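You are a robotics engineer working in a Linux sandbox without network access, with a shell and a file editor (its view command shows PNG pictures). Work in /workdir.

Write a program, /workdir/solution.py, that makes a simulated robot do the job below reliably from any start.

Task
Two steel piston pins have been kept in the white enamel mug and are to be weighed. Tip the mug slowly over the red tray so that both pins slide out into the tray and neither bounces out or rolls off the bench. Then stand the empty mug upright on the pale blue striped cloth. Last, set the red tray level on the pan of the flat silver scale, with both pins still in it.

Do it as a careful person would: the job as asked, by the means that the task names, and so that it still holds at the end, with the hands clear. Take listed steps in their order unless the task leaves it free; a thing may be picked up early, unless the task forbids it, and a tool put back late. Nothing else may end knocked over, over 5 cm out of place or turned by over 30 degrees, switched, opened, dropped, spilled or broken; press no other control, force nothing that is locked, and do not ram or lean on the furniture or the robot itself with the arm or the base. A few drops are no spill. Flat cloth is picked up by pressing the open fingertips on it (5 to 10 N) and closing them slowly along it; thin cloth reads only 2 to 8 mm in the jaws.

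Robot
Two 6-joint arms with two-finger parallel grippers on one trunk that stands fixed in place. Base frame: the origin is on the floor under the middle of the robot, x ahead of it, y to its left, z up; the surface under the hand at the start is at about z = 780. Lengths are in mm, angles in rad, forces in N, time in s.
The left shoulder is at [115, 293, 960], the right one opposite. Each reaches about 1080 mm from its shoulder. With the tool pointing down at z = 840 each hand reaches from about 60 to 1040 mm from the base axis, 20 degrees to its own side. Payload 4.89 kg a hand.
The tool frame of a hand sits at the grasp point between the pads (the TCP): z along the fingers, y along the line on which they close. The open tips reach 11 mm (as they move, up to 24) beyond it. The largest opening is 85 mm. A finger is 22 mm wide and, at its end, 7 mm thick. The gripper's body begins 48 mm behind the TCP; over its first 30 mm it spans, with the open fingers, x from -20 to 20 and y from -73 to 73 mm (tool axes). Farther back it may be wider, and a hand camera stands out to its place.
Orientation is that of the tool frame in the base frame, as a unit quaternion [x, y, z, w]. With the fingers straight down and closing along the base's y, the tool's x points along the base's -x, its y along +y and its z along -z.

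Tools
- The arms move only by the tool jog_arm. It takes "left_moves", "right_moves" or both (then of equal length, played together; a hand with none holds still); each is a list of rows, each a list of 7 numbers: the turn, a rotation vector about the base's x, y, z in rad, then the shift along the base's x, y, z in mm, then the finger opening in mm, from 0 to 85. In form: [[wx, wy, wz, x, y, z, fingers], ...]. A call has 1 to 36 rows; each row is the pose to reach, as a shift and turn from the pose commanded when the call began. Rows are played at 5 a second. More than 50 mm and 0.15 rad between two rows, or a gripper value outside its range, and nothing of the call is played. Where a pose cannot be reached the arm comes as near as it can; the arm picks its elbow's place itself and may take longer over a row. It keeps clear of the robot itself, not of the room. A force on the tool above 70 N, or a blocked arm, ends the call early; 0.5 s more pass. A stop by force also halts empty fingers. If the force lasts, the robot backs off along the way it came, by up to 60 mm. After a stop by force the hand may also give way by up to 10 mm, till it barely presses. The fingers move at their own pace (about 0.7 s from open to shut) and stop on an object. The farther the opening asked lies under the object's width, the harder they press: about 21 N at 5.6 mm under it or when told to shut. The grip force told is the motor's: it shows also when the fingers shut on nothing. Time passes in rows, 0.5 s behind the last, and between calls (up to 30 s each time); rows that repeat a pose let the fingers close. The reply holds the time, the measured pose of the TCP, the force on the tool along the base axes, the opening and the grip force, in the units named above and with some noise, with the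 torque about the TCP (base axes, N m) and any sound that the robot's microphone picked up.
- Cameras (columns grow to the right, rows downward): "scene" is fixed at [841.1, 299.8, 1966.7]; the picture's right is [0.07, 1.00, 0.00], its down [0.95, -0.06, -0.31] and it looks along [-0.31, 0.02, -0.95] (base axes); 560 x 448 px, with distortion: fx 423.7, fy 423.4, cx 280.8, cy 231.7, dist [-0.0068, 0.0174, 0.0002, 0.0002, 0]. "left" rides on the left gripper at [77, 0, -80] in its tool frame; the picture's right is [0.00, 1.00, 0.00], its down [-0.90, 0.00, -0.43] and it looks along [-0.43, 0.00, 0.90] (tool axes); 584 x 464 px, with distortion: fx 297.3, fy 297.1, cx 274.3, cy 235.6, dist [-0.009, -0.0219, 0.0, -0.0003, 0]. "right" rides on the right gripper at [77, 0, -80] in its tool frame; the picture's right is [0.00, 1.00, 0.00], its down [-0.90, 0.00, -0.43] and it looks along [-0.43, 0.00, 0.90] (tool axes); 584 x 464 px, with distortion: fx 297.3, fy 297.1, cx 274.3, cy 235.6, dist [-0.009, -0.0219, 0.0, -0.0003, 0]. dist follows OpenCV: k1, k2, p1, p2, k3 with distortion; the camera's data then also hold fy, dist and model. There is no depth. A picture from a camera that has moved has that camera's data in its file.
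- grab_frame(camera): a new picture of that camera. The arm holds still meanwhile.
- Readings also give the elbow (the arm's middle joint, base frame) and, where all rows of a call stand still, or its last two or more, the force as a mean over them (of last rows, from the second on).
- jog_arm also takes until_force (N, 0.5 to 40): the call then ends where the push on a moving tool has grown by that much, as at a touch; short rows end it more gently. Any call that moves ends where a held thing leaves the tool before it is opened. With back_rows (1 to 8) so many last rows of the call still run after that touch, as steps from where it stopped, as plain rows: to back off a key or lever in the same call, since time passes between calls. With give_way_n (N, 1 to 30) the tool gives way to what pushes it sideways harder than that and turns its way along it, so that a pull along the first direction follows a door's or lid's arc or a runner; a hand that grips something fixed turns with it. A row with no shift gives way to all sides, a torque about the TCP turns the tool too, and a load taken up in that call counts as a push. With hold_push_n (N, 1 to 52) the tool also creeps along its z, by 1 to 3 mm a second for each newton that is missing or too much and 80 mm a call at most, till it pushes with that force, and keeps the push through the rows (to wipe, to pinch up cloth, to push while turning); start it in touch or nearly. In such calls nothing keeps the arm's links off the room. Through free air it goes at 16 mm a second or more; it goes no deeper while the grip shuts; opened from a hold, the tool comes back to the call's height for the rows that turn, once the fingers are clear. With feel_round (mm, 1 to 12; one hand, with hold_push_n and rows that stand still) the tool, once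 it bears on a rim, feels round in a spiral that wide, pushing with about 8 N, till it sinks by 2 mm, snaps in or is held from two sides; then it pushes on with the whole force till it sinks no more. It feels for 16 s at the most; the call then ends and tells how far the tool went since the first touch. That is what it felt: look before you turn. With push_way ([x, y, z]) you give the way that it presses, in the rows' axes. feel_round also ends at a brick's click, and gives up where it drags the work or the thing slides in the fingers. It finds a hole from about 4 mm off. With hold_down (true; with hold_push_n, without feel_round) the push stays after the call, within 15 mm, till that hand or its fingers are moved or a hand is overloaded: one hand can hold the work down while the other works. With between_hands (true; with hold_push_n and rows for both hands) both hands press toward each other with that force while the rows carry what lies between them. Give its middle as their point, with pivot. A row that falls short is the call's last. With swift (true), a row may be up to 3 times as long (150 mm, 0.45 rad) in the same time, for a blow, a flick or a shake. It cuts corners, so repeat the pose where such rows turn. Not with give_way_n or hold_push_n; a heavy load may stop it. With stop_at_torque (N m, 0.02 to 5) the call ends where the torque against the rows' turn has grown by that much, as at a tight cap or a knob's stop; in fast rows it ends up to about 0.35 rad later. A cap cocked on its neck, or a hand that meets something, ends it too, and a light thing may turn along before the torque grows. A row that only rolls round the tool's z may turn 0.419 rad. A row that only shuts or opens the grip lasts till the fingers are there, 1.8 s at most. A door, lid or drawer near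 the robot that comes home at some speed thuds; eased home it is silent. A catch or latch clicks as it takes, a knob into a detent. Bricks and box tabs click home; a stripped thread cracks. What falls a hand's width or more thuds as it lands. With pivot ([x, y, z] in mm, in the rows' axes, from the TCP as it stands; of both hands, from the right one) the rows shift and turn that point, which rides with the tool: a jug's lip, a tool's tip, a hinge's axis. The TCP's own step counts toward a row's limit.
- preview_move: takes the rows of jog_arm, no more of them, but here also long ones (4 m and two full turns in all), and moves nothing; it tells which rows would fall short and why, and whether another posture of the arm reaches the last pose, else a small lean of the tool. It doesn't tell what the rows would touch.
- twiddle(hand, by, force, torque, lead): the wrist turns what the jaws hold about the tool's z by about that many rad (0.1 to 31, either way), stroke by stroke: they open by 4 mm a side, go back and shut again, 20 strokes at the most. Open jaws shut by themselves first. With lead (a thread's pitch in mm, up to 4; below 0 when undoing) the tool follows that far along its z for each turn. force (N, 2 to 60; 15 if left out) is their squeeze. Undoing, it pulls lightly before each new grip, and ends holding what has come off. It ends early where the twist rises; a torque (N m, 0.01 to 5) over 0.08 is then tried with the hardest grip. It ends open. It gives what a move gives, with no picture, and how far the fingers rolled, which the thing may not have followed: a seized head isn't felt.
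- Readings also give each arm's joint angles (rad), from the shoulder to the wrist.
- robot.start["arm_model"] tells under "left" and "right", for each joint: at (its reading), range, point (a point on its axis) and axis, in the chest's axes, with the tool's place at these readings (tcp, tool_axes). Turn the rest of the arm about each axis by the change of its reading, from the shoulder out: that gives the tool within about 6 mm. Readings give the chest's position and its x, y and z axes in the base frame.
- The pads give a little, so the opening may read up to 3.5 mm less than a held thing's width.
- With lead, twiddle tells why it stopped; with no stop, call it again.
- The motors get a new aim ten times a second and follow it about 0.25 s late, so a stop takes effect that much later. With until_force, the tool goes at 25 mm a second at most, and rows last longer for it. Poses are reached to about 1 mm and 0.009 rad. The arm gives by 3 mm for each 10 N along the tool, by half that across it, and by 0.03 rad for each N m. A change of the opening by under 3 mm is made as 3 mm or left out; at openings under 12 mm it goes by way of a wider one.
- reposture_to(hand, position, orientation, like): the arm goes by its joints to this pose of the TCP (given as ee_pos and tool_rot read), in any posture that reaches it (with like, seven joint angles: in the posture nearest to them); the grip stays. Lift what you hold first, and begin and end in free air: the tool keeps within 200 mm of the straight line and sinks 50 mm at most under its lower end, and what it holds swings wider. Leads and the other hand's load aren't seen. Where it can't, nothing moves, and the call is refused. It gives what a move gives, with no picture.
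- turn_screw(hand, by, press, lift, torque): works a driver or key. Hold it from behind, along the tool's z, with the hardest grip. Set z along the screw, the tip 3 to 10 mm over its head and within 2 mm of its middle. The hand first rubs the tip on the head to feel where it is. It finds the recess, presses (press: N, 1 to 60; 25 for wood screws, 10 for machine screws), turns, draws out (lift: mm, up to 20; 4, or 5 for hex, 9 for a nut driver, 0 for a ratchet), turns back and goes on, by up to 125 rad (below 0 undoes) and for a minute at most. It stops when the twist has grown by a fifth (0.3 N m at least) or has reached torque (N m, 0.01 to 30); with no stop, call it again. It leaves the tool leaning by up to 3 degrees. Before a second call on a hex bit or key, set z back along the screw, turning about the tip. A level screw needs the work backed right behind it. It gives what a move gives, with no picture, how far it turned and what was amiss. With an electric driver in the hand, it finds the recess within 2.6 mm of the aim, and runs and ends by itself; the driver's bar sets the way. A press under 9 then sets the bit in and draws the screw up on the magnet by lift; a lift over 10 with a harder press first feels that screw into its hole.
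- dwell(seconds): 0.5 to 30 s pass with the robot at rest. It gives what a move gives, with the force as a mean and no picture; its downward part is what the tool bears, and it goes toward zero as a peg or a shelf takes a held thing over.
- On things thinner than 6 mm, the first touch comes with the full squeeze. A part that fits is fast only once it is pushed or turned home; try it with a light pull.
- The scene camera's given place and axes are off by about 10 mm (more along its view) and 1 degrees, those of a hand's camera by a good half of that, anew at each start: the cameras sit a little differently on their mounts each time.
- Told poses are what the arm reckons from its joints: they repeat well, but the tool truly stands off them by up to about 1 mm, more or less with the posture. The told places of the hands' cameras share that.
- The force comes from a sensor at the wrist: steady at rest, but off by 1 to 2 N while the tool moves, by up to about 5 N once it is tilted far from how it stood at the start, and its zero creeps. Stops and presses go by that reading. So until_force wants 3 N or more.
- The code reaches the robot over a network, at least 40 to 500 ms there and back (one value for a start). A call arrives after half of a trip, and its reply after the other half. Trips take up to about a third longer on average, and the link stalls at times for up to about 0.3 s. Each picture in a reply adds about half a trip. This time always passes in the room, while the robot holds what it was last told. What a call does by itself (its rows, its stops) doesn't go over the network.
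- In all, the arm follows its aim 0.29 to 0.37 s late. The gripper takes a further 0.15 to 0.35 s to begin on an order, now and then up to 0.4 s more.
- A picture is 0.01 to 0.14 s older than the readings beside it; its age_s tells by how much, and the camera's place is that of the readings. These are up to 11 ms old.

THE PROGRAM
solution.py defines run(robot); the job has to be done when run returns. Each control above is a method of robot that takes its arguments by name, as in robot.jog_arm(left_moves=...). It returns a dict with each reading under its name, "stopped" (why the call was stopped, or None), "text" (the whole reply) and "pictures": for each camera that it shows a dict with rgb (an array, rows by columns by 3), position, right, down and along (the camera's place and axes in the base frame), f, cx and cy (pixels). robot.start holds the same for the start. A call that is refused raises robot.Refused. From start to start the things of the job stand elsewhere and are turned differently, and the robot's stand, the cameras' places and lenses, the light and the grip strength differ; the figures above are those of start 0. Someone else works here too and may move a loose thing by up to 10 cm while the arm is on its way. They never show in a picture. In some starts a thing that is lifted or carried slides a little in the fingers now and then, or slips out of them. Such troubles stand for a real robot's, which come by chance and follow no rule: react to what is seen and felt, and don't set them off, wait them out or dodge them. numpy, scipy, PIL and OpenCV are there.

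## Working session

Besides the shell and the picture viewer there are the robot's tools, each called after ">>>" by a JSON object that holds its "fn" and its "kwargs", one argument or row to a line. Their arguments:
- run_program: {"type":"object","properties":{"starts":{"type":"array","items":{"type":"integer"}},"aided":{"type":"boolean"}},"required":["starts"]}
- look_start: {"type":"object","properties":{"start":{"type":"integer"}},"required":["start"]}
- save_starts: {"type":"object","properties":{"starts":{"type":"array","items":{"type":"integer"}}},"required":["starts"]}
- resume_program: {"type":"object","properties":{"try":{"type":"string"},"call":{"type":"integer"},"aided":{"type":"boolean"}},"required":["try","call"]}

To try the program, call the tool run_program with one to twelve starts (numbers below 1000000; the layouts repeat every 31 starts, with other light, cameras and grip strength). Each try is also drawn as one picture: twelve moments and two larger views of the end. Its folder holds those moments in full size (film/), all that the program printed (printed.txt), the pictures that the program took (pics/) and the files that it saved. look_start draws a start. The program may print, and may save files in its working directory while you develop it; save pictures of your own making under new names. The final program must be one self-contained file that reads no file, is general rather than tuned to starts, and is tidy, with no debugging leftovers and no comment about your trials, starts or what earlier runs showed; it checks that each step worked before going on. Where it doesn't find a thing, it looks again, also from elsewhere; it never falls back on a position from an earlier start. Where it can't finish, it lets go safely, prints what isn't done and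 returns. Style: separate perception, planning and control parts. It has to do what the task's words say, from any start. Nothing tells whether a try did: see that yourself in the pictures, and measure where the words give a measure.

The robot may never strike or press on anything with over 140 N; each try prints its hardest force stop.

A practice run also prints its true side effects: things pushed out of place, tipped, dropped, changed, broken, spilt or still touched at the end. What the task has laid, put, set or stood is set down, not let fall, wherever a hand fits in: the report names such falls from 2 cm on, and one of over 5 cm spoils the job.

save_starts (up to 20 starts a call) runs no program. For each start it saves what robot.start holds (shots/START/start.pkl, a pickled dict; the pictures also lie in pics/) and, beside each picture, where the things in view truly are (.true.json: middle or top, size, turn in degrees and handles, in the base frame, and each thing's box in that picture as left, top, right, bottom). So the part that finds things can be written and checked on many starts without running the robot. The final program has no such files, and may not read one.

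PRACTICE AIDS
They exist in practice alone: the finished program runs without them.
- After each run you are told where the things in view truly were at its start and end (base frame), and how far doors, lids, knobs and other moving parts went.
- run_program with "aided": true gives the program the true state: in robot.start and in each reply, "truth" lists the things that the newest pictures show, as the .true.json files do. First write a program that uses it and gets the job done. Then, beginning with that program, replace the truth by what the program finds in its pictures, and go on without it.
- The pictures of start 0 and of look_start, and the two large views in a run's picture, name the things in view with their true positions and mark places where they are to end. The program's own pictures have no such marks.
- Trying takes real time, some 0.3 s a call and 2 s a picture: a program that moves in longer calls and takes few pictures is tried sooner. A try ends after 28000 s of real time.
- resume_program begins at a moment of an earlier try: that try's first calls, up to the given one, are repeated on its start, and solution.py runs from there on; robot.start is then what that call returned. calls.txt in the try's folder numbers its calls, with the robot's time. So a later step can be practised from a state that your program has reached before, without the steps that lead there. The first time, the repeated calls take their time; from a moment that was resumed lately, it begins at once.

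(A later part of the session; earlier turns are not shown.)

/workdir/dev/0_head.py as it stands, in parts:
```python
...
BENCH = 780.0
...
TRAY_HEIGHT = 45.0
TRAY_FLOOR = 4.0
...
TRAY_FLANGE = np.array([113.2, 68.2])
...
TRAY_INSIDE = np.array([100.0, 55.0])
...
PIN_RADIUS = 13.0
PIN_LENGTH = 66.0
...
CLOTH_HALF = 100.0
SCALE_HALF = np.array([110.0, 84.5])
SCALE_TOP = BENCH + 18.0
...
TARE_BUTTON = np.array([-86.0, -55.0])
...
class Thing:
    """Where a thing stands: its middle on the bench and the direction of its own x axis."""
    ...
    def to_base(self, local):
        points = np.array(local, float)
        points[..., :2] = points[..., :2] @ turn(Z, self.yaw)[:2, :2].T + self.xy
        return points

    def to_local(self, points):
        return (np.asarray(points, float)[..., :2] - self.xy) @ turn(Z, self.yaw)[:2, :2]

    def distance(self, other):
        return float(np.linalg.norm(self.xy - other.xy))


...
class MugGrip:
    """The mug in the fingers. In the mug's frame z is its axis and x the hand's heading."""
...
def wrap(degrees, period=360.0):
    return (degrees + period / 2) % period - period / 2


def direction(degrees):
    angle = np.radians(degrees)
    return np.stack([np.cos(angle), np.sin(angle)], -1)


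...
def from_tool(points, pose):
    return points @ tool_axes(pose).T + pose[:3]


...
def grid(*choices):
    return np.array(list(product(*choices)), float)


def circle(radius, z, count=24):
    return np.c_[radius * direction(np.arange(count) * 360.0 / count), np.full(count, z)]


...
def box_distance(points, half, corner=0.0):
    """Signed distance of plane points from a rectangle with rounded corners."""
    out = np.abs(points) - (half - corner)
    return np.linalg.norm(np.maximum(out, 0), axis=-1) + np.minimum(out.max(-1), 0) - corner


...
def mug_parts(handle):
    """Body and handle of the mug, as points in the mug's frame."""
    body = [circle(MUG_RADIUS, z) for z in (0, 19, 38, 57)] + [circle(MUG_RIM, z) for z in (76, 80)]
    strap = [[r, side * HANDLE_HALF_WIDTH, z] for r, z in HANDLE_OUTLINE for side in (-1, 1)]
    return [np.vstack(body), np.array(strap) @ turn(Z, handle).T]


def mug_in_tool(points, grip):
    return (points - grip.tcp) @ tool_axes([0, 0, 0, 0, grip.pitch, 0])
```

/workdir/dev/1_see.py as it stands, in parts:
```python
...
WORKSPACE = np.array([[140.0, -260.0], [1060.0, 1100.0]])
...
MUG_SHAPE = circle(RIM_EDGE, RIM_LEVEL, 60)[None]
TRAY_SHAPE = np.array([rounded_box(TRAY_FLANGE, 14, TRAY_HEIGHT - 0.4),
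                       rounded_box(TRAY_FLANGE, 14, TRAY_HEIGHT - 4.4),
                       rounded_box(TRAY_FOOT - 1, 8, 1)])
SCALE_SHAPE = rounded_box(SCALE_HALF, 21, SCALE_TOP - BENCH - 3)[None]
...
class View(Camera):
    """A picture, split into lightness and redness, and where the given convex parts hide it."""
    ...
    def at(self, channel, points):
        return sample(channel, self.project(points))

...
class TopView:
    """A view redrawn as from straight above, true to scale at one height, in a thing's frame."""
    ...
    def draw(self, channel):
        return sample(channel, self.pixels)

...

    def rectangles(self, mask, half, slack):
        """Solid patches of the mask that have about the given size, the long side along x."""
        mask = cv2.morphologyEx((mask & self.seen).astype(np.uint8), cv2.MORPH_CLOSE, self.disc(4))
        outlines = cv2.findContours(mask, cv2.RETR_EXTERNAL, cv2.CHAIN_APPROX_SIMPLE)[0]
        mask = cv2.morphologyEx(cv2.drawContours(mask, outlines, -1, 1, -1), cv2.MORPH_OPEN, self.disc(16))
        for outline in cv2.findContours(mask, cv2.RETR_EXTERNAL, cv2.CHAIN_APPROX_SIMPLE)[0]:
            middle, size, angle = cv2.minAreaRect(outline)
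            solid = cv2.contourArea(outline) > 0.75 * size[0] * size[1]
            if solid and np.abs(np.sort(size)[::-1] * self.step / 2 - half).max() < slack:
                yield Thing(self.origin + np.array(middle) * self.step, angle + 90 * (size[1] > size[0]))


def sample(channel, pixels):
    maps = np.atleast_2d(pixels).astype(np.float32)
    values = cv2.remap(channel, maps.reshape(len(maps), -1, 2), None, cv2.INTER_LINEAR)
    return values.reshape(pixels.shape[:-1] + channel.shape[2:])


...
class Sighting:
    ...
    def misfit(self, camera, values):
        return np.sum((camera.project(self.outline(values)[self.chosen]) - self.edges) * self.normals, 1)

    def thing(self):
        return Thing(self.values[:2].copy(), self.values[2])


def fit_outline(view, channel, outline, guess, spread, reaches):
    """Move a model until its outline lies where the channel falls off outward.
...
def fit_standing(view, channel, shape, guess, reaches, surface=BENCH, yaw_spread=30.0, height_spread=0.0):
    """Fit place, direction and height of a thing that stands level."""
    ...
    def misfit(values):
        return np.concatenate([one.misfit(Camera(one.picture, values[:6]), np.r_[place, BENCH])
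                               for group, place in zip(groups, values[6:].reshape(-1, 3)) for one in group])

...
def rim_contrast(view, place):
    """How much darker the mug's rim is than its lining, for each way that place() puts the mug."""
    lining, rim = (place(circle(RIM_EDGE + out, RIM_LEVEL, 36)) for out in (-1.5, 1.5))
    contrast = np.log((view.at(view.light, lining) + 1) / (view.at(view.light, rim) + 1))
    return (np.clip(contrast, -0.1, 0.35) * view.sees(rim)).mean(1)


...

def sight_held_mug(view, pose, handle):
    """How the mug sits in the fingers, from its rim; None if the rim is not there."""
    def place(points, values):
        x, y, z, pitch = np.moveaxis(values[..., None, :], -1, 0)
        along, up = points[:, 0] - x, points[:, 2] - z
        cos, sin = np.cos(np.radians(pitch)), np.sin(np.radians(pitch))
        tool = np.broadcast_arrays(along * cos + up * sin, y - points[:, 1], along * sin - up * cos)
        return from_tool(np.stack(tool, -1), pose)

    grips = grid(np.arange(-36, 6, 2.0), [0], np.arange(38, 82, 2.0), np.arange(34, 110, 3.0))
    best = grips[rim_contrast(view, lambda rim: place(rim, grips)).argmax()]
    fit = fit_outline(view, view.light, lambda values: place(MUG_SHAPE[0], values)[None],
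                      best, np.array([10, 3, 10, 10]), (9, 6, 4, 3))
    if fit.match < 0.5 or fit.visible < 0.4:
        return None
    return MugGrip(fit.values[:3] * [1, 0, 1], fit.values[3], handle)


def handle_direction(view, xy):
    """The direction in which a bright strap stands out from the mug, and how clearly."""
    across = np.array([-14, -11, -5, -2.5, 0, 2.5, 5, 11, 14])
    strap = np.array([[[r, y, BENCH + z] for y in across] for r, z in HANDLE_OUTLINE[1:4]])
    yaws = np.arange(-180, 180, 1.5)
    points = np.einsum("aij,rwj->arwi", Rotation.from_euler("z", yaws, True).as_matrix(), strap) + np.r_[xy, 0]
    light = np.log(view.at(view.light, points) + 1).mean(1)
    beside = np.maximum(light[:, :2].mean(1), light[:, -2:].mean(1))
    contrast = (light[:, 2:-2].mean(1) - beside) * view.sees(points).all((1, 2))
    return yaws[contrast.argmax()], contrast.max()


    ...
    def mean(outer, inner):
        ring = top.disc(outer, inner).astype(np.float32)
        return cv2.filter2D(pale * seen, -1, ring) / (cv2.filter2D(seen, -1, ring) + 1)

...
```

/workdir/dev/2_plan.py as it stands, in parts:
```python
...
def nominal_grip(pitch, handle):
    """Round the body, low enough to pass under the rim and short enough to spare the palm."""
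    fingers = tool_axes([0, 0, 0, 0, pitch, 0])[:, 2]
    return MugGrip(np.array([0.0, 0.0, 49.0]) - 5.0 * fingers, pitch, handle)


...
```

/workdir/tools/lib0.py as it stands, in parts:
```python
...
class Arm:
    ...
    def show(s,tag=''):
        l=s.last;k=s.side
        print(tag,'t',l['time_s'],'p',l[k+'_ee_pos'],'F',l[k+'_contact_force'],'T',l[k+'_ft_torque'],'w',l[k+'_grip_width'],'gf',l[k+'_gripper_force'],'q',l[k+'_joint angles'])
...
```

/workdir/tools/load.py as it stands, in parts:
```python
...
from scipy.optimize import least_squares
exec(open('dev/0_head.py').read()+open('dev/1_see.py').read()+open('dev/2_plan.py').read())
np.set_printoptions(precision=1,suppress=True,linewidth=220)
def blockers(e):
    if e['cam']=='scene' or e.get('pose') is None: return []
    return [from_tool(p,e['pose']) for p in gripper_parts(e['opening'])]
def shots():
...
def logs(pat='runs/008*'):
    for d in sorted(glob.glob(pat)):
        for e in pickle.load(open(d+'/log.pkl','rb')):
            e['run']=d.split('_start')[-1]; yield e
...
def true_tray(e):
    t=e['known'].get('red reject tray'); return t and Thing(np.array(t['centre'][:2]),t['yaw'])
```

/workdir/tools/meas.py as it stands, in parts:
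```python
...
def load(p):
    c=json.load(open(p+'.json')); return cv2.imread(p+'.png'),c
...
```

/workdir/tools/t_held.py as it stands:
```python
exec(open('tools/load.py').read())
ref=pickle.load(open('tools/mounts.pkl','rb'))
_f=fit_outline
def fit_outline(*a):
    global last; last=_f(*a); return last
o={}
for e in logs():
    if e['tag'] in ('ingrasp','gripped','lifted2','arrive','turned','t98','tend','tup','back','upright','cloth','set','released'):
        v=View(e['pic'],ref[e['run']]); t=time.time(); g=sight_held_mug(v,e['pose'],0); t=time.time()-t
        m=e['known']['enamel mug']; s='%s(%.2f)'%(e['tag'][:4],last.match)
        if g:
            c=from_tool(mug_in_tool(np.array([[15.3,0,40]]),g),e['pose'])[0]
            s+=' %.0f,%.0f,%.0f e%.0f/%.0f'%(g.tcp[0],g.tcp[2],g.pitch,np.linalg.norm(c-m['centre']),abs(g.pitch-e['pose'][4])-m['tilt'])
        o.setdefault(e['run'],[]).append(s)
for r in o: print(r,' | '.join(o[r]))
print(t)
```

View /workdir/view/a.png

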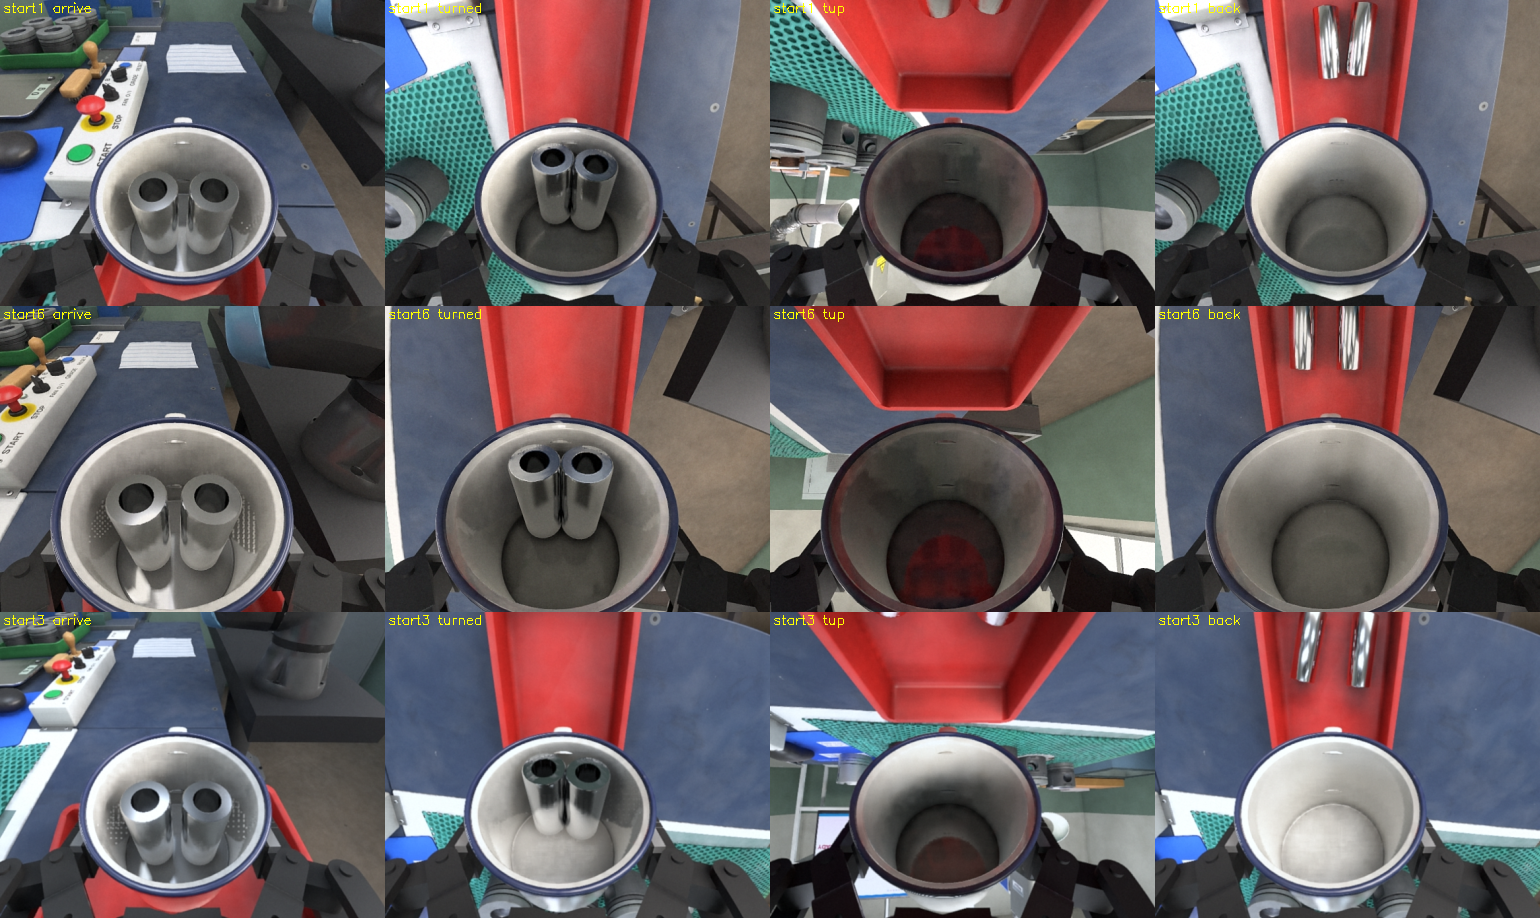

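```bash
cd /workdir; python - <<'EOF'
s=open('dev/1_see.py').read()
a=s.index("    def rectangles"); b=s.index("def sample(")
s=s[:a]+'''    def mean(self, image, stencil):
        """The mean of the image under the stencil, for every place of it. Unseen parts count as 0."""
        return cv2.filter2D(image * self.seen, -1, (stencil / stencil.sum()).astype(np.float32),
                            borderType=cv2.BORDER_CONSTANT)

    def search(self, reach, yaws, score):
        """The best place and direction. score gets the points round a place, in the thing's frame."""
        count = int(reach / self.step)
        around = np.dstack(np.mgrid[-count:count + 1, -count:count + 1][::-1]) * self.step
        scores = np.array([score(Thing(np.zeros(2), yaw).to_local(around)) for yaw in yaws])
        turned, row, column = np.unravel_index(scores.argmax(), scores.shape)
        return Thing(self.grid[row, column], float(yaws[turned])), float(scores.max())


'''+s[b:]
a=s.index("    grips = grid("); b=s.index("def handle_direction")
s=s[:a]+'''    def fit_from(start):
        return fit_outline(view, view.light, lambda values: place(MUG_SHAPE[0], values)[None],
                           start, np.array([10, 3, 10, 10]), (10, 8, 6, 4, 3))

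    fit = fit_from(np.r_[last.tcp, last.pitch])
    if fit.match < 0.9:
        grips = grid(np.arange(-36, 6, 2.0), [0], np.arange(38, 82, 2.0), np.arange(34, 110, 3.0))
        order = np.argsort(-rim_contrast(view, lambda rim: place(rim, grips)))
        fit = max((fit_from(grips[k]) for k in order[:12:3]), key=lambda one: one.match)
    if fit.match < 0.8 or fit.visible < 0.5:
        return None
    return MugGrip(fit.values[:3] * [1, 0, 1], fit.values[3], last.handle)


'''+s[b:]
s=s.replace("def sight_held_mug(view, pose, handle):","def sight_held_mug(view, pose, last):")
s+='''

def tray_guess(view, last=None, surface=BENCH):
    """Where the tray covers the most red and the least else, or None. Part of it may be hidden."""
    top = TopView(view, surface + TRAY_HEIGHT - 5, around(last, 260), 4.0)
    evidence = np.where(top.draw(view.red_share) > 0.3, 1.0, -1.0).astype(np.float32)
    moved = 0 if last is None else np.linalg.norm(top.grid - last.xy, axis=-1) * 1e-4
    tray, cover = top.search(135, np.arange(0, 180, 5),
                             lambda points: top.mean(evidence, box_distance(points, TRAY_FLANGE) < 0) - moved)
    if last is not None:
        tray.yaw = last.yaw + wrap(tray.yaw - last.yaw, 180)
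    return tray if cover > 0.2 else None


def sight_tray(view, guess, surface=BENCH):
    """The tray's outline near the guess, or None unless a side and an end of it show."""
    fit = fit_standing(view, view.red, TRAY_SHAPE, guess, (14, 7, 3, 2.5), surface)
    if fit.match < 0.7:
        return None
    on_edge = np.abs(fit.misfit(view, fit.values)) < 2
    ends, sides = (np.abs(TRAY_SHAPE[0, fit.chosen[1][on_edge], :2]) > TRAY_FLANGE - 1).sum(0)
    return fit if ends >= 7 and sides >= 7 else None


def around(thing, reach):
    return WORKSPACE if thing is None else thing.xy + np.array([[-reach], [reach]])


def bright_rectangle(view, z, half, last=None):
    """The place where something of this size is brighter than its ground on all four sides."""
    top = TopView(view, z, around(last, 260), 4.0)
    light, seen = np.log(top.draw(view.light) + 1), np.ones(top.seen.shape, np.float32)

    def weakest_side(points):
        steps = []
        for axis, sign in product((0, 1), (1, -1)):
            beside = np.abs(points[..., 1 - axis]) < half[1 - axis] - 20
            out = sign * points[..., axis] - half[axis]
            strips = [beside & (np.abs(out - middle) < 7) for middle in (-9, 9)]
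            shares = [top.mean(seen, strip) for strip in strips]
            inner, outer = (top.mean(light, strip) / np.maximum(share, 0.01) for strip, share in zip(strips, shares))
            steps.append(np.where(np.minimum(*shares) > 0.4, inner - outer, 0))
        return np.min(steps, 0) + 0.3 * np.mean(steps, 0) * (np.min(steps, 0) > 0)

    return top.search(np.linalg.norm(half) + 5, np.arange(0, 90 if half[0] == half[1] else 180, 6), weakest_side)


def stripes(view, thing):
    """How strongly fine lines vary the colour over the middle of a thing."""
    top = TopView(view, BENCH + 1, np.array([[-60.0, -60.0], [60.0, 60.0]]), 2.0, thing)
    red = np.log(top.draw(view.rgb)[..., 0] + 8)
    fine = np.where(top.seen, red - cv2.GaussianBlur(red, (0, 0), 5), 0)
    return max(np.median(fine, axis).std() for axis in (0, 1))


def find_cloth(view, last=None):
    cloth, contrast = bright_rectangle(view, BENCH + 1, np.full(2, CLOTH_HALF), last)
    return cloth, contrast, stripes(view, cloth)


def find_scale(view, last=None):
    """The scale, its x axis pointing from the display toward the pan."""
    guess, contrast = bright_rectangle(view, SCALE_TOP, SCALE_HALF, last)
    fit = fit_standing(view, view.light, SCALE_SHAPE, guess, (8, 4, 2.5))
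    scale = fit.thing()
    spots = [np.vstack([circle(radius, SCALE_TOP, 8) for radius in radii]) + np.r_[TARE_BUTTON, 0]
             for radii in ((4, 7), (15, 17))]
    dark = []
    for yaw in (scale.yaw, scale.yaw + 180):
        button, lid = (np.median(view.at(view.light, Thing(scale.xy, yaw).to_base(spot))) for spot in spots)
        dark.append(np.log((lid + 1) / (button + 1)))
    scale.yaw += 180 * int(np.argmax(dark))
    return scale, contrast, fit.match, max(dark), min(dark)


def find_pins(view, tray, surface=BENCH):
    """The pins lying in the tray, in the tray's frame."""
    top = TopView(view, surface + TRAY_FLOOR + PIN_RADIUS + 5, np.array([-1, 1])[:, None] * TRAY_INSIDE, 1.5, tray)
    share = top.draw(view.red_share)
    steel = np.clip(1.6 - 2 * share / np.percentile(share[top.seen], 60), 0, 1).astype(np.float32)
    half = np.array([PIN_LENGTH / 2, PIN_RADIUS])
    pins = []
    for _ in range(3):
        pin, cover = top.search(40, np.arange(0, 180, 6), lambda points: (
            top.mean(steel, box_distance(points, half - [2, 5]) < 0)
            - 0.3 * top.mean(steel, np.abs(box_distance(points, half) - 1) < 2.5)))
        pins.append((pin,cover))
        steel[box_distance(pin.to_local(top.grid), half) < 0] = 0
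    return pins
'''
open('dev/1_see.py','w').write(s)
EOF
sed -i "s/sight_held_mug(v,e\['pose'\],0)/sight_held_mug(v,e['pose'],nominal_grip(68,0))/" tools/t_held.py; python tools/t_held.py | grep -E '^(6|1) '
cat > tools/t_rest.py <<'EOF'
exec(open('tools/load.py').read())
ref=pickle.load(open('tools/mounts.pkl','rb'))
for e in list(shots())[:24]+[e for e in logs() if e['tag'] in ('over','scale2','cal4','cloth')]:
    v=View(e['pic'],ref.get(e['run'],np.zeros(6)) if e['cam']=='left' else np.zeros(6),blockers(e)); k=e['known']; t0=time.time()
    t=tray_guess(v); s='%s %s %s '%(e['run'],e['tag'],e['cam'][0]); tt=true_tray(e)
    if t and tt:
        f=sight_tray(v,t); s+='T %.0f/%.0f %s'%(t.distance(tt),wrap(t.yaw-tt.yaw,180),f and '%.1f m%.2f'%(f.thing().distance(tt),f.match))
    c,con,st=find_cloth(v); s+=' | C %.0f c%.2f s%.3f'%(np.linalg.norm(c.xy-k['cotton rag']['centre'][:2]) if 'cotton rag' in k else -1,con,st)
    sc,con,m,d1,d2=find_scale(v); s+=' | S %.0f y%.0f c%.2f m%.2f d%.2f %.2f'%(np.linalg.norm(sc.to_base([18,0])-k['bench scale pan']['top'][:2]) if 'bench scale pan' in k else -1,sc.yaw,con,m,d1,d2)
    print(s)
print(time.time()-t0)
EOF
python tools/t_rest.py
```

```text
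1 ingr(1.00) -6,52,68 e1/0 | grip(1.00) -6,52,68 e1/0 | lift(1.00) -6,51,68 e1/0 | arri(1.00) -6,52,68 e1/-1 | turn(1.00) -6,52,68 e1/0 | t98(0.98) -7,52,68 e2/0 | tend(0.95) -6,51,69 e1/1 | tup(0.95) -6,51,68 e2/0 | back(1.00) -6,52,68 e1/0 | upri(1.00) -6,52,68 e1/-1 | clot(1.00) -6,51,68 e1/0 | set(1.00) -6,52,68 e1/0 | rele(0.47)
6 ingr(1.00) -5,51,68 e1/0 | grip(1.00) -6,51,68 e1/0 | lift(1.00) -6,51,68 e1/0 | arri(1.00) -6,51,68 e1/0 | turn(0.98) -6,51,67 e0/-1 | t98(1.00) -5,51,67 e1/-0 | tend(0.92) -5,51,68 e0/-0 | tup(0.94) -5,51,68 e1/-0 | back(1.00) -5,51,67 e1/-1 | upri(1.00) -6,51,68 e1/0 | clot(1.00) -6,52,68 e1/0 | set(1.00) -6,52,68 e1/0 | rele(0.63)
s0 start s T 4/-2 5.3 m0.99 | C 14 c0.85 s0.061 | S 13 y-0 c1.08 m1.00 d0.32 0.00
s0 start l T 3/-2 23.8 m0.74 | C 7 c0.61 s0.010 | S 4 y-0 c0.73 m1.00 d0.19 -0.01
s1 start s T 10/3 9.2 m0.86 | C 12 c0.94 s0.066 | S 11 y-0 c1.27 m1.00 d0.47 0.01
s1 start l T 4/-2 6.1 m0.97 | C 17 c0.38 s0.008 | S 4 y-1 c0.77 m1.00 d0.24 -0.01
s2 start s T 34/4 None | C 29 c0.93 s0.062 | S 21 y-0 c1.05 m1.00 d0.47 -0.00
s2 start l T 13/-1 None | C 780 c0.34 s0.054 | S 238 y143 c0.33 m0.32 d0.46 -0.03
s3 start s T 11/2 11.8 m1.00 | C 2 c0.98 s0.056 | S 6 y0 c0.95 m1.00 d0.25 -0.00
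s3 start l T 7/2 6.2 m0.71 | C 841 c0.33 s0.043 | S 551 y47 c0.47 m0.67 d-0.01 -0.07
s4 start s T 23/0 23.6 m0.95 | C 24 c0.89 s0.063 | S 22 y0 c1.08 m1.00 d0.27 0.00
s4 start l T 8/0 7.6 m0.95 | C 565 c0.38 s0.099 | S 243 y164 c0.33 m0.34 d-0.09 -0.14
s5 start s T 20/3 19.1 m0.88 | C 25 c0.94 s0.066 | S 15 y1 c1.16 m1.00 d0.47 -0.00
s5 start l T 2/-2 2.5 m0.99 | C 9 c0.49 s0.010 | S 9 y-0 c0.75 m1.00 d0.14 -0.01
s6 start s T 15/3 11.6 m1.00 | C 20 c0.82 s0.042 | S 15 y1 c1.26 m1.00 d0.41 0.00
s6 start l T 12/-2 14.0 m1.00 | C 822 c0.32 s0.071 | S 542 y46 c0.41 m0.58 d0.01 -0.03
s7 start s T 30/0 29.2 m0.82 | C 23 c0.83 s0.067 | S 15 y-0 c1.13 m1.00 d0.43 0.00
s7 start l T 12/0 11.1 m1.00 | C 262 c0.26 s0.101 | S 248 y335 c0.30 m0.29 d0.00 -0.09
s8 start s T 8/-2 11.5 m0.89 | C 12 c0.87 s0.058 | S 11 y-0 c1.19 m1.00 d0.38 -0.00
s8 start l T 2/-2 2.0 m0.93 | C 778 c0.28 s0.056 | S 200 y333 c0.35 m0.27 d0.18 0.02
s9 start s T 30/1 30.2 m1.00 | C 25 c0.83 s0.060 | S 30 y1 c1.50 m1.00 d0.53 -0.00
s9 start l T 6/1 6.4 m0.96 | C 712 c0.30 s0.037 | S 504 y124 c0.33 m0.20 d0.00 -0.01
s10 start s T 25/0 None | C 17 c0.61 s0.037 | S 14 y-0 c1.20 m1.00 d0.32 -0.00
s10 start l T 16/0 7.9 m0.77 | C 284 c0.30 s0.065 | S 9 y1 c0.63 m0.97 d0.18 -0.01
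s11 start s T 14/-2 17.0 m0.94 | C 17 c0.91 s0.057 | S 17 y-0 c1.32 m1.00 d0.43 0.00
s11 start l T 12/-2 None | C 21 c0.67 s0.033 | S 10 y1 c0.69 m0.50 d0.09 -0.01
1 over l T 2/3 1.2 m0.99 | C 3 c1.11 s0.076 | S 2 y-0 c0.91 m1.00 d0.27 -0.01
1 cal4 l  | C 316 c0.22 s0.120 | S 244 y265 c0.31 m0.35 d0.00 -0.26
1 cloth l  | C 134 c0.19 s0.124 | S 430 y1 c0.36 m0.66 d0.01 -0.00
1 scale2 l  | C 40 c0.29 s0.028 | S 518 y305 c0.27 m0.26 d0.04 -0.12
12 over l T 0/-2 1.6 m1.00 | C 588 c0.23 s0.031 | S 238 y91 c0.36 m0.58 d-0.23 -0.42
12 cal4 l T 0/-2 1.4 m1.00 | C 104 c0.23 s0.147 | S 260 y297 c0.27 m0.20 d-0.00 -0.02
15 over l T 3/2 0.5 m1.00 | C 17 c0.40 s0.012 | S 1 y0 c0.70 m1.00 d0.08 -0.01
15 cal4 l T 3/2 0.9 m1.00 | C 311 c0.22 s0.110 | S 519 y142 c0.29 m0.28 d0.10 0.03
15 cloth l  | C 16 c0.24 s0.007 | S 511 y269 c0.37 m0.44 d0.34 -0.07
15 scale2 l  | C 498 c0.33 s0.033 | S 1 y0 c0.62 m0.68 d0.76 0.04
2 over l T 3/-1 0.2 m1.00 | C 13 c0.40 s0.011 | S 573 y46 c0.41 m0.54 d0.04 -0.14
2 cal4 l  | C 311 c0.20 s0.100 | S 245 y259 c0.25 m0.36 d-0.00 -0.34
2 cloth l  | C 31 c0.36 s0.010 | S 432 y2 c0.37 m0.57 d-0.02 -0.72
2 scale2 l  | C 499 c0.41 s0.010 | S 1 y-0 c1.22 m1.00 d0.76 0.04
3 over l T 4/2 15.3 m0.85 | C 5 c0.45 s0.009 | S 1 y0 c0.74 m1.00 d0.07 -0.01
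3 cal4 l  | C 311 c0.25 s0.117 | S 239 y73 c0.31 m0.21 d0.63 -0.00
3 cloth l  | C 168 c0.20 s0.086 | S 435 y0 c0.33 m0.50 d-0.01 -0.04
3 scale2 l  | C 498 c0.41 s0.011 | S 1 y-0 c1.14 m1.00 d0.73 0.01
6 over l T 1/-2 1.9 m1.00 | C 852 c0.39 s0.044 | S 234 y141 c0.33 m0.47 d-0.09 -0.16
6 cal4 l T 6/3 None | C 297 c0.20 s0.090 | S 278 y244 c0.25 m0.29 d-0.00 -0.40
6 cloth l  | C 126 c0.15 s0.145 | S 384 y97 c0.24 m0.33 d0.04 -0.38
6 scale2 l  | C 22 c0.24 s0.053 | S 522 y284 c0.43 m0.27 d0.89 -0.01
6.960143566131592
```

```bash
cd /workdir; python - <<'EOF'
s=open('dev/1_see.py').read()
s=s.replace('''    fit = fit_standing(view, view.red, TRAY_SHAPE, guess, (14, 7, 3, 2.5), surface)
''','''    rough = fit_standing(view, 200 * np.clip(view.red_share, 0.15, 0.35), TRAY_SHAPE, guess, (14, 7, 4), surface)
    fit = fit_standing(view, view.red, TRAY_SHAPE, rough.thing(), (3, 2.5), surface)
''')
a=s.index("def bright_rectangle"); b=s.index("def stripes")
s=s[:a]+'''def bright_rectangle(view, z, half, last=None):
    """Where something of this size is brighter than its ground on every side. One may be hidden."""
    top = TopView(view, z, around(last, 260), 4.0)
    light = np.log(top.draw(view.light) + 1)
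    light_and_share = np.dstack([light, np.ones_like(light)])

    def weakest_side(points):
        steps = []
        for axis, sign in product((0, 1), (1, -1)):
            beside = np.abs(points[..., 1 - axis]) < half[1 - axis] - 20
            out = sign * points[..., axis] - half[axis]
            inner, outer = (top.mean(light_and_share, beside & (np.abs(out - middle) < 7)) for middle in (-9, 9))
            step = inner[..., 0] / (inner[..., 1] + 1e-4) - outer[..., 0] / (outer[..., 1] + 1e-4)
            steps.append(np.where(np.minimum(inner[..., 1], outer[..., 1]) > 0.25, step, np.inf))
        hidden = np.isinf(steps).sum(0)
        return np.minimum(np.min(steps, 0), 3) * np.select([hidden == 0, hidden == 1], [1.0, 0.8])

    yaws = np.arange(0, 90 if half[0] == half[1] else 180, 6)
    return top.search(np.linalg.norm(half) + 5, yaws, weakest_side)


'''+s[b:]
s=s.replace('''        return cv2.filter2D(image * self.seen, -1,''','''        return cv2.filter2D((image.T * self.seen.T).T, -1,''')
s=s.replace('''    fine = np.where(top.seen, red - cv2.GaussianBlur(red, (0, 0), 5), 0)
    return max(np.median(fine, axis).std() for axis in (0, 1))''','''    fine = np.ma.array(red - cv2.medianBlur(red, 5), mask=~top.seen)
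    return max(np.ma.median(fine, axis).std() for axis in (0, 1))''')
open('dev/1_see.py','w').write(s)
EOF
cat > tools/t_rest.py <<'EOF'
exec(open('tools/load.py').read())
ref=pickle.load(open('tools/mounts.pkl','rb'))
for e in [e for e in logs() if e['tag'] in ('over','lifted2','cloth','released')]:
    mug=[from_tool(mug_in_tool(p,nominal_grip(68,0)),e['pose']) for p in mug_parts(0)] if e['tag'] in('lifted2','cloth') else []
    v=View(e['pic'],ref.get(e['run'],np.zeros(6)) if e['cam']=='left' else np.zeros(6),blockers(e)+mug); k=e['known']; t0=time.time()
    s='%s %s %s '%(e['run'],e['tag'],e['cam'][0]); tt=true_tray(e)
    t=tray_guess(v) if e['tag']=='over' else None
    if t and tt:
        f=sight_tray(v,t); s+='T %.0f/%.0f %s'%(t.distance(tt),wrap(t.yaw-tt.yaw,180),f and '%.1f m%.2f'%(f.thing().distance(tt),f.match))
    c,con,st=find_cloth(v,Thing(np.array(k['cotton rag']['centre'][:2])+[40,-30])); s+=' | C %.0f y%.0f c%.2f s%.3f'%(np.linalg.norm(c.xy-k['cotton rag']['centre'][:2]) if 'cotton rag' in k else -1,c.yaw,con,st)
    print(s,round(time.time()-t0,1))
for e in [e for e in logs() if e['tag'] in ('pins','pretray','flat','final','back')]:
    if e['run'] in ('6','15') and e['tag']!='back': continue
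    mug=[from_tool(mug_in_tool(p,nominal_grip(68,0)),e['pose']) for p in mug_parts(0)] if e['tag'] in('back',) else []
    v=View(e['pic'],ref[e['run']],blockers(e)+mug); t=true_tray(e); z=798 if e['tag']=='final' else 780; t0=time.time()
    f=sight_tray(v,Thing(t.xy+[5,5],t.yaw+2),z)
    print(e['run'],e['tag'],f and (f.values[:3]-np.r_[t.xy,t.yaw],round(f.match,2)),[(p.xy,p.yaw,round(c,2)) for p,c in find_pins(v,t,z)],t.to_local([p['centre'] for p in e['known']['pins']]).ravel(),round(time.time()-t0,1))
EOF
python tools/t_rest.py | sed 's/array//g; s/np.float64//g'
```

```text
1 over l T 2/3 1.2 m0.99 | C 4 y0 c0.81 s0.023 0.9
1 lifted2 l  | C 4 y0 c0.69 s0.021 0.5
1 cloth l  | C 317 y6 c0.17 s0.003 0.5
1 released l  | C 30 y48 c0.21 s0.002 0.5
12 over l T 0/-2 1.6 m1.00 | C 2 y0 c0.71 s0.023 0.8
12 lifted2 l  | C 2 y0 c0.72 s0.020 0.5
15 over l T 3/2 0.5 m1.00 | C 2 y0 c0.65 s0.017 0.9
15 lifted2 l  | C 2 y0 c0.66 s0.014 0.6
15 cloth l  | C 311 y12 c0.19 s0.002 0.5
15 released l  | C 11 y78 c0.25 s0.002 0.5
2 over l T 3/-1 0.2 m1.00 | C 2 y0 c0.65 s0.019 0.8
2 lifted2 l  | C 2 y0 c0.65 s0.012 0.5
2 cloth l  | C 321 y6 c0.19 s0.003 0.5
2 released l  | C 38 y42 c0.25 s0.002 0.5
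3 over l T 4/2 5.0 m0.90 | C 2 y0 c0.69 s0.021 1.0
3 lifted2 l  | C 6 y0 c0.68 s0.015 0.6
3 cloth l  | C 321 y6 c0.15 s0.003 0.5
3 released l  | C 34 y42 c0.24 s0.001 0.5
6 over l T 1/-2 1.9 m1.00 | C 26 y72 c0.24 s0.002 0.8
6 lifted2 l  | C 2 y0 c0.67 s0.021 0.5
6 cloth l  | C 310 y66 c0.17 s0.002 0.5
6 released l  | C 313 y66 c0.21 s0.002 0.6
1 back None [(([ 24.5, -19. ]), 174.0, 0.9), (([21.5, 11. ]), 6.0, 0.91), (([ 27.5, -41.5]), 174.0, 0.17)] [ 26.3 -21.6  23.5  12.4] 0.3
1 pins (([1.9, 0.8, 0.1]), (1.0)) [(([21.5, 12.5]), 6.0, 0.9), (([ 24.5, -19. ]), 174.0, 0.9), (([ 26. , -41.5]), 174.0, 0.22)] [ 26.3 -21.6  23.5  12.4] 0.3
1 pretray (([2.2, 1.2, 0. ]), (1.0)) [(([ 26., -19.]), 174.0, 0.93), (([21.5, 11. ]), 0.0, 0.9), (([ 15.5, -29.5]), 156.0, 0.12)] [ 26.3 -21.6  23.5  12.4] 0.3
1 flat None [(([ 23. , -44.5]), 0.0, 0.88), (([ 24.5, -20.5]), 0.0, 0.96), (([-10. , -32.5]), 66.0, 0.14)] [ 23.9 -48.1  25.4 -22.7] 0.3
1 final (([1.5, 1.5, 0. ]), (1.0)) [(([ 20. , -44.5]), 6.0, 0.88), (([ 21.5, -22. ]), 0.0, 0.94), (([ 60.5, -32.5]), 84.0, 0.16)] [ 23. -48.  25. -22.] 0.3
15 back (([-0. ,  1.6,  0.3]), (1.0)) [(([ 74., -55.]), 24.0, 0.0), (([-100.,  -55.]), 0.0, 0.0), (([-100.,  -55.]), 0.0, 0.0)] [-67.   10.2 -31.8  26.5] 0.3
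2 back None [(([  8. , -11.5]), 12.0, 0.92), (([ 0.5, 14. ]), 24.0, 0.95), (([-35.5,  -5.5]), 114.0, 0.07)] [  7.1 -14.5  -2.7  13.9] 0.4
2 pins (([0.3, 0.6, 0.3]), (1.0)) [(([  8., -13.]), 12.0, 0.91), (([ 0.5, 12.5]), 24.0, 0.96), (([-5.5,  5. ]), 6.0, 0.06)] [  7.1 -14.5  -2.7  13.9] 0.3
2 pretray None [(([  6.5, -13. ]), 12.0, 0.92), (([-2.5, 12.5]), 24.0, 0.96), (([41. ,  0.5]), 114.0, 0.06)] [  7.1 -14.5  -2.7  13.9] 0.3
2 flat None [(([ 11., -40.]), 6.0, 0.91), (([ -2.5, -11.5]), 6.0, 0.77), (([  6.5, -26.5]), 78.0, 0.01)] [ 14.7 -42.5   6.1  -8.5] 0.3
2 final (([0.4, 0.3, 0. ]), (0.99)) [(([ 15.5, -38.5]), 6.0, 0.89), (([  9.5, -16. ]), 12.0, 0.95), (([-19., -46.]), 114.0, 0.06)] [ 14. -43.   7. -17.] 0.4
3 back None [(([26. , 24.5]), 168.0, 0.94), (([ 24.5, -29.5]), 174.0, 0.91), (([  9.5, -41.5]), 150.0, 0.11)] [ 23.  -30.5  28.8  25.2] 0.3
3 pins (([-1.2, -0. , -0.5]), (1.0)) [(([33.5, 23. ]), 168.0, 0.93), (([ 23. , -29.5]), 174.0, 0.91), (([ 81.5, -44.5]), 156.0, 0.19)] [ 23.  -30.5  28.8  25.2] 0.3
3 pretray (([-0.5,  0. , -0.4]), (1.0)) [(([ 26., -31.]), 174.0, 0.94), (([30.5, 23. ]), 168.0, 0.91), (([-16. ,  -2.5]), 102.0, 0.14)] [ 23.  -30.5  28.8  25.2] 0.3
3 flat (([-0.9,  0.8, -0.1]), (0.85)) [(([ 24.5, -46. ]), 0.0, 0.9), (([ 18.5, -20.5]), 174.0, 0.95), (([-10. , -44.5]), 114.0, 0.11)] [ 22.5 -48.6  17.3 -20.6] 0.3
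3 final (([-0.7,  0.6, -0. ]), (0.91)) [(([ 15.5, -20.5]), 0.0, 0.91), (([ 18.5, -44.5]), 0.0, 0.93), (([ 71., -31.]), 150.0, 0.23)] [ 22. -48.  17. -18.] 0.4
6 back None [(([23. , 24.5]), 174.0, 0.8), (([ 12.5, -17.5]), 0.0, 0.8), (([ 14. , -38.5]), 6.0, 0.03)] [ 25.1 -17.1  25.2  27.8] 0.3
```

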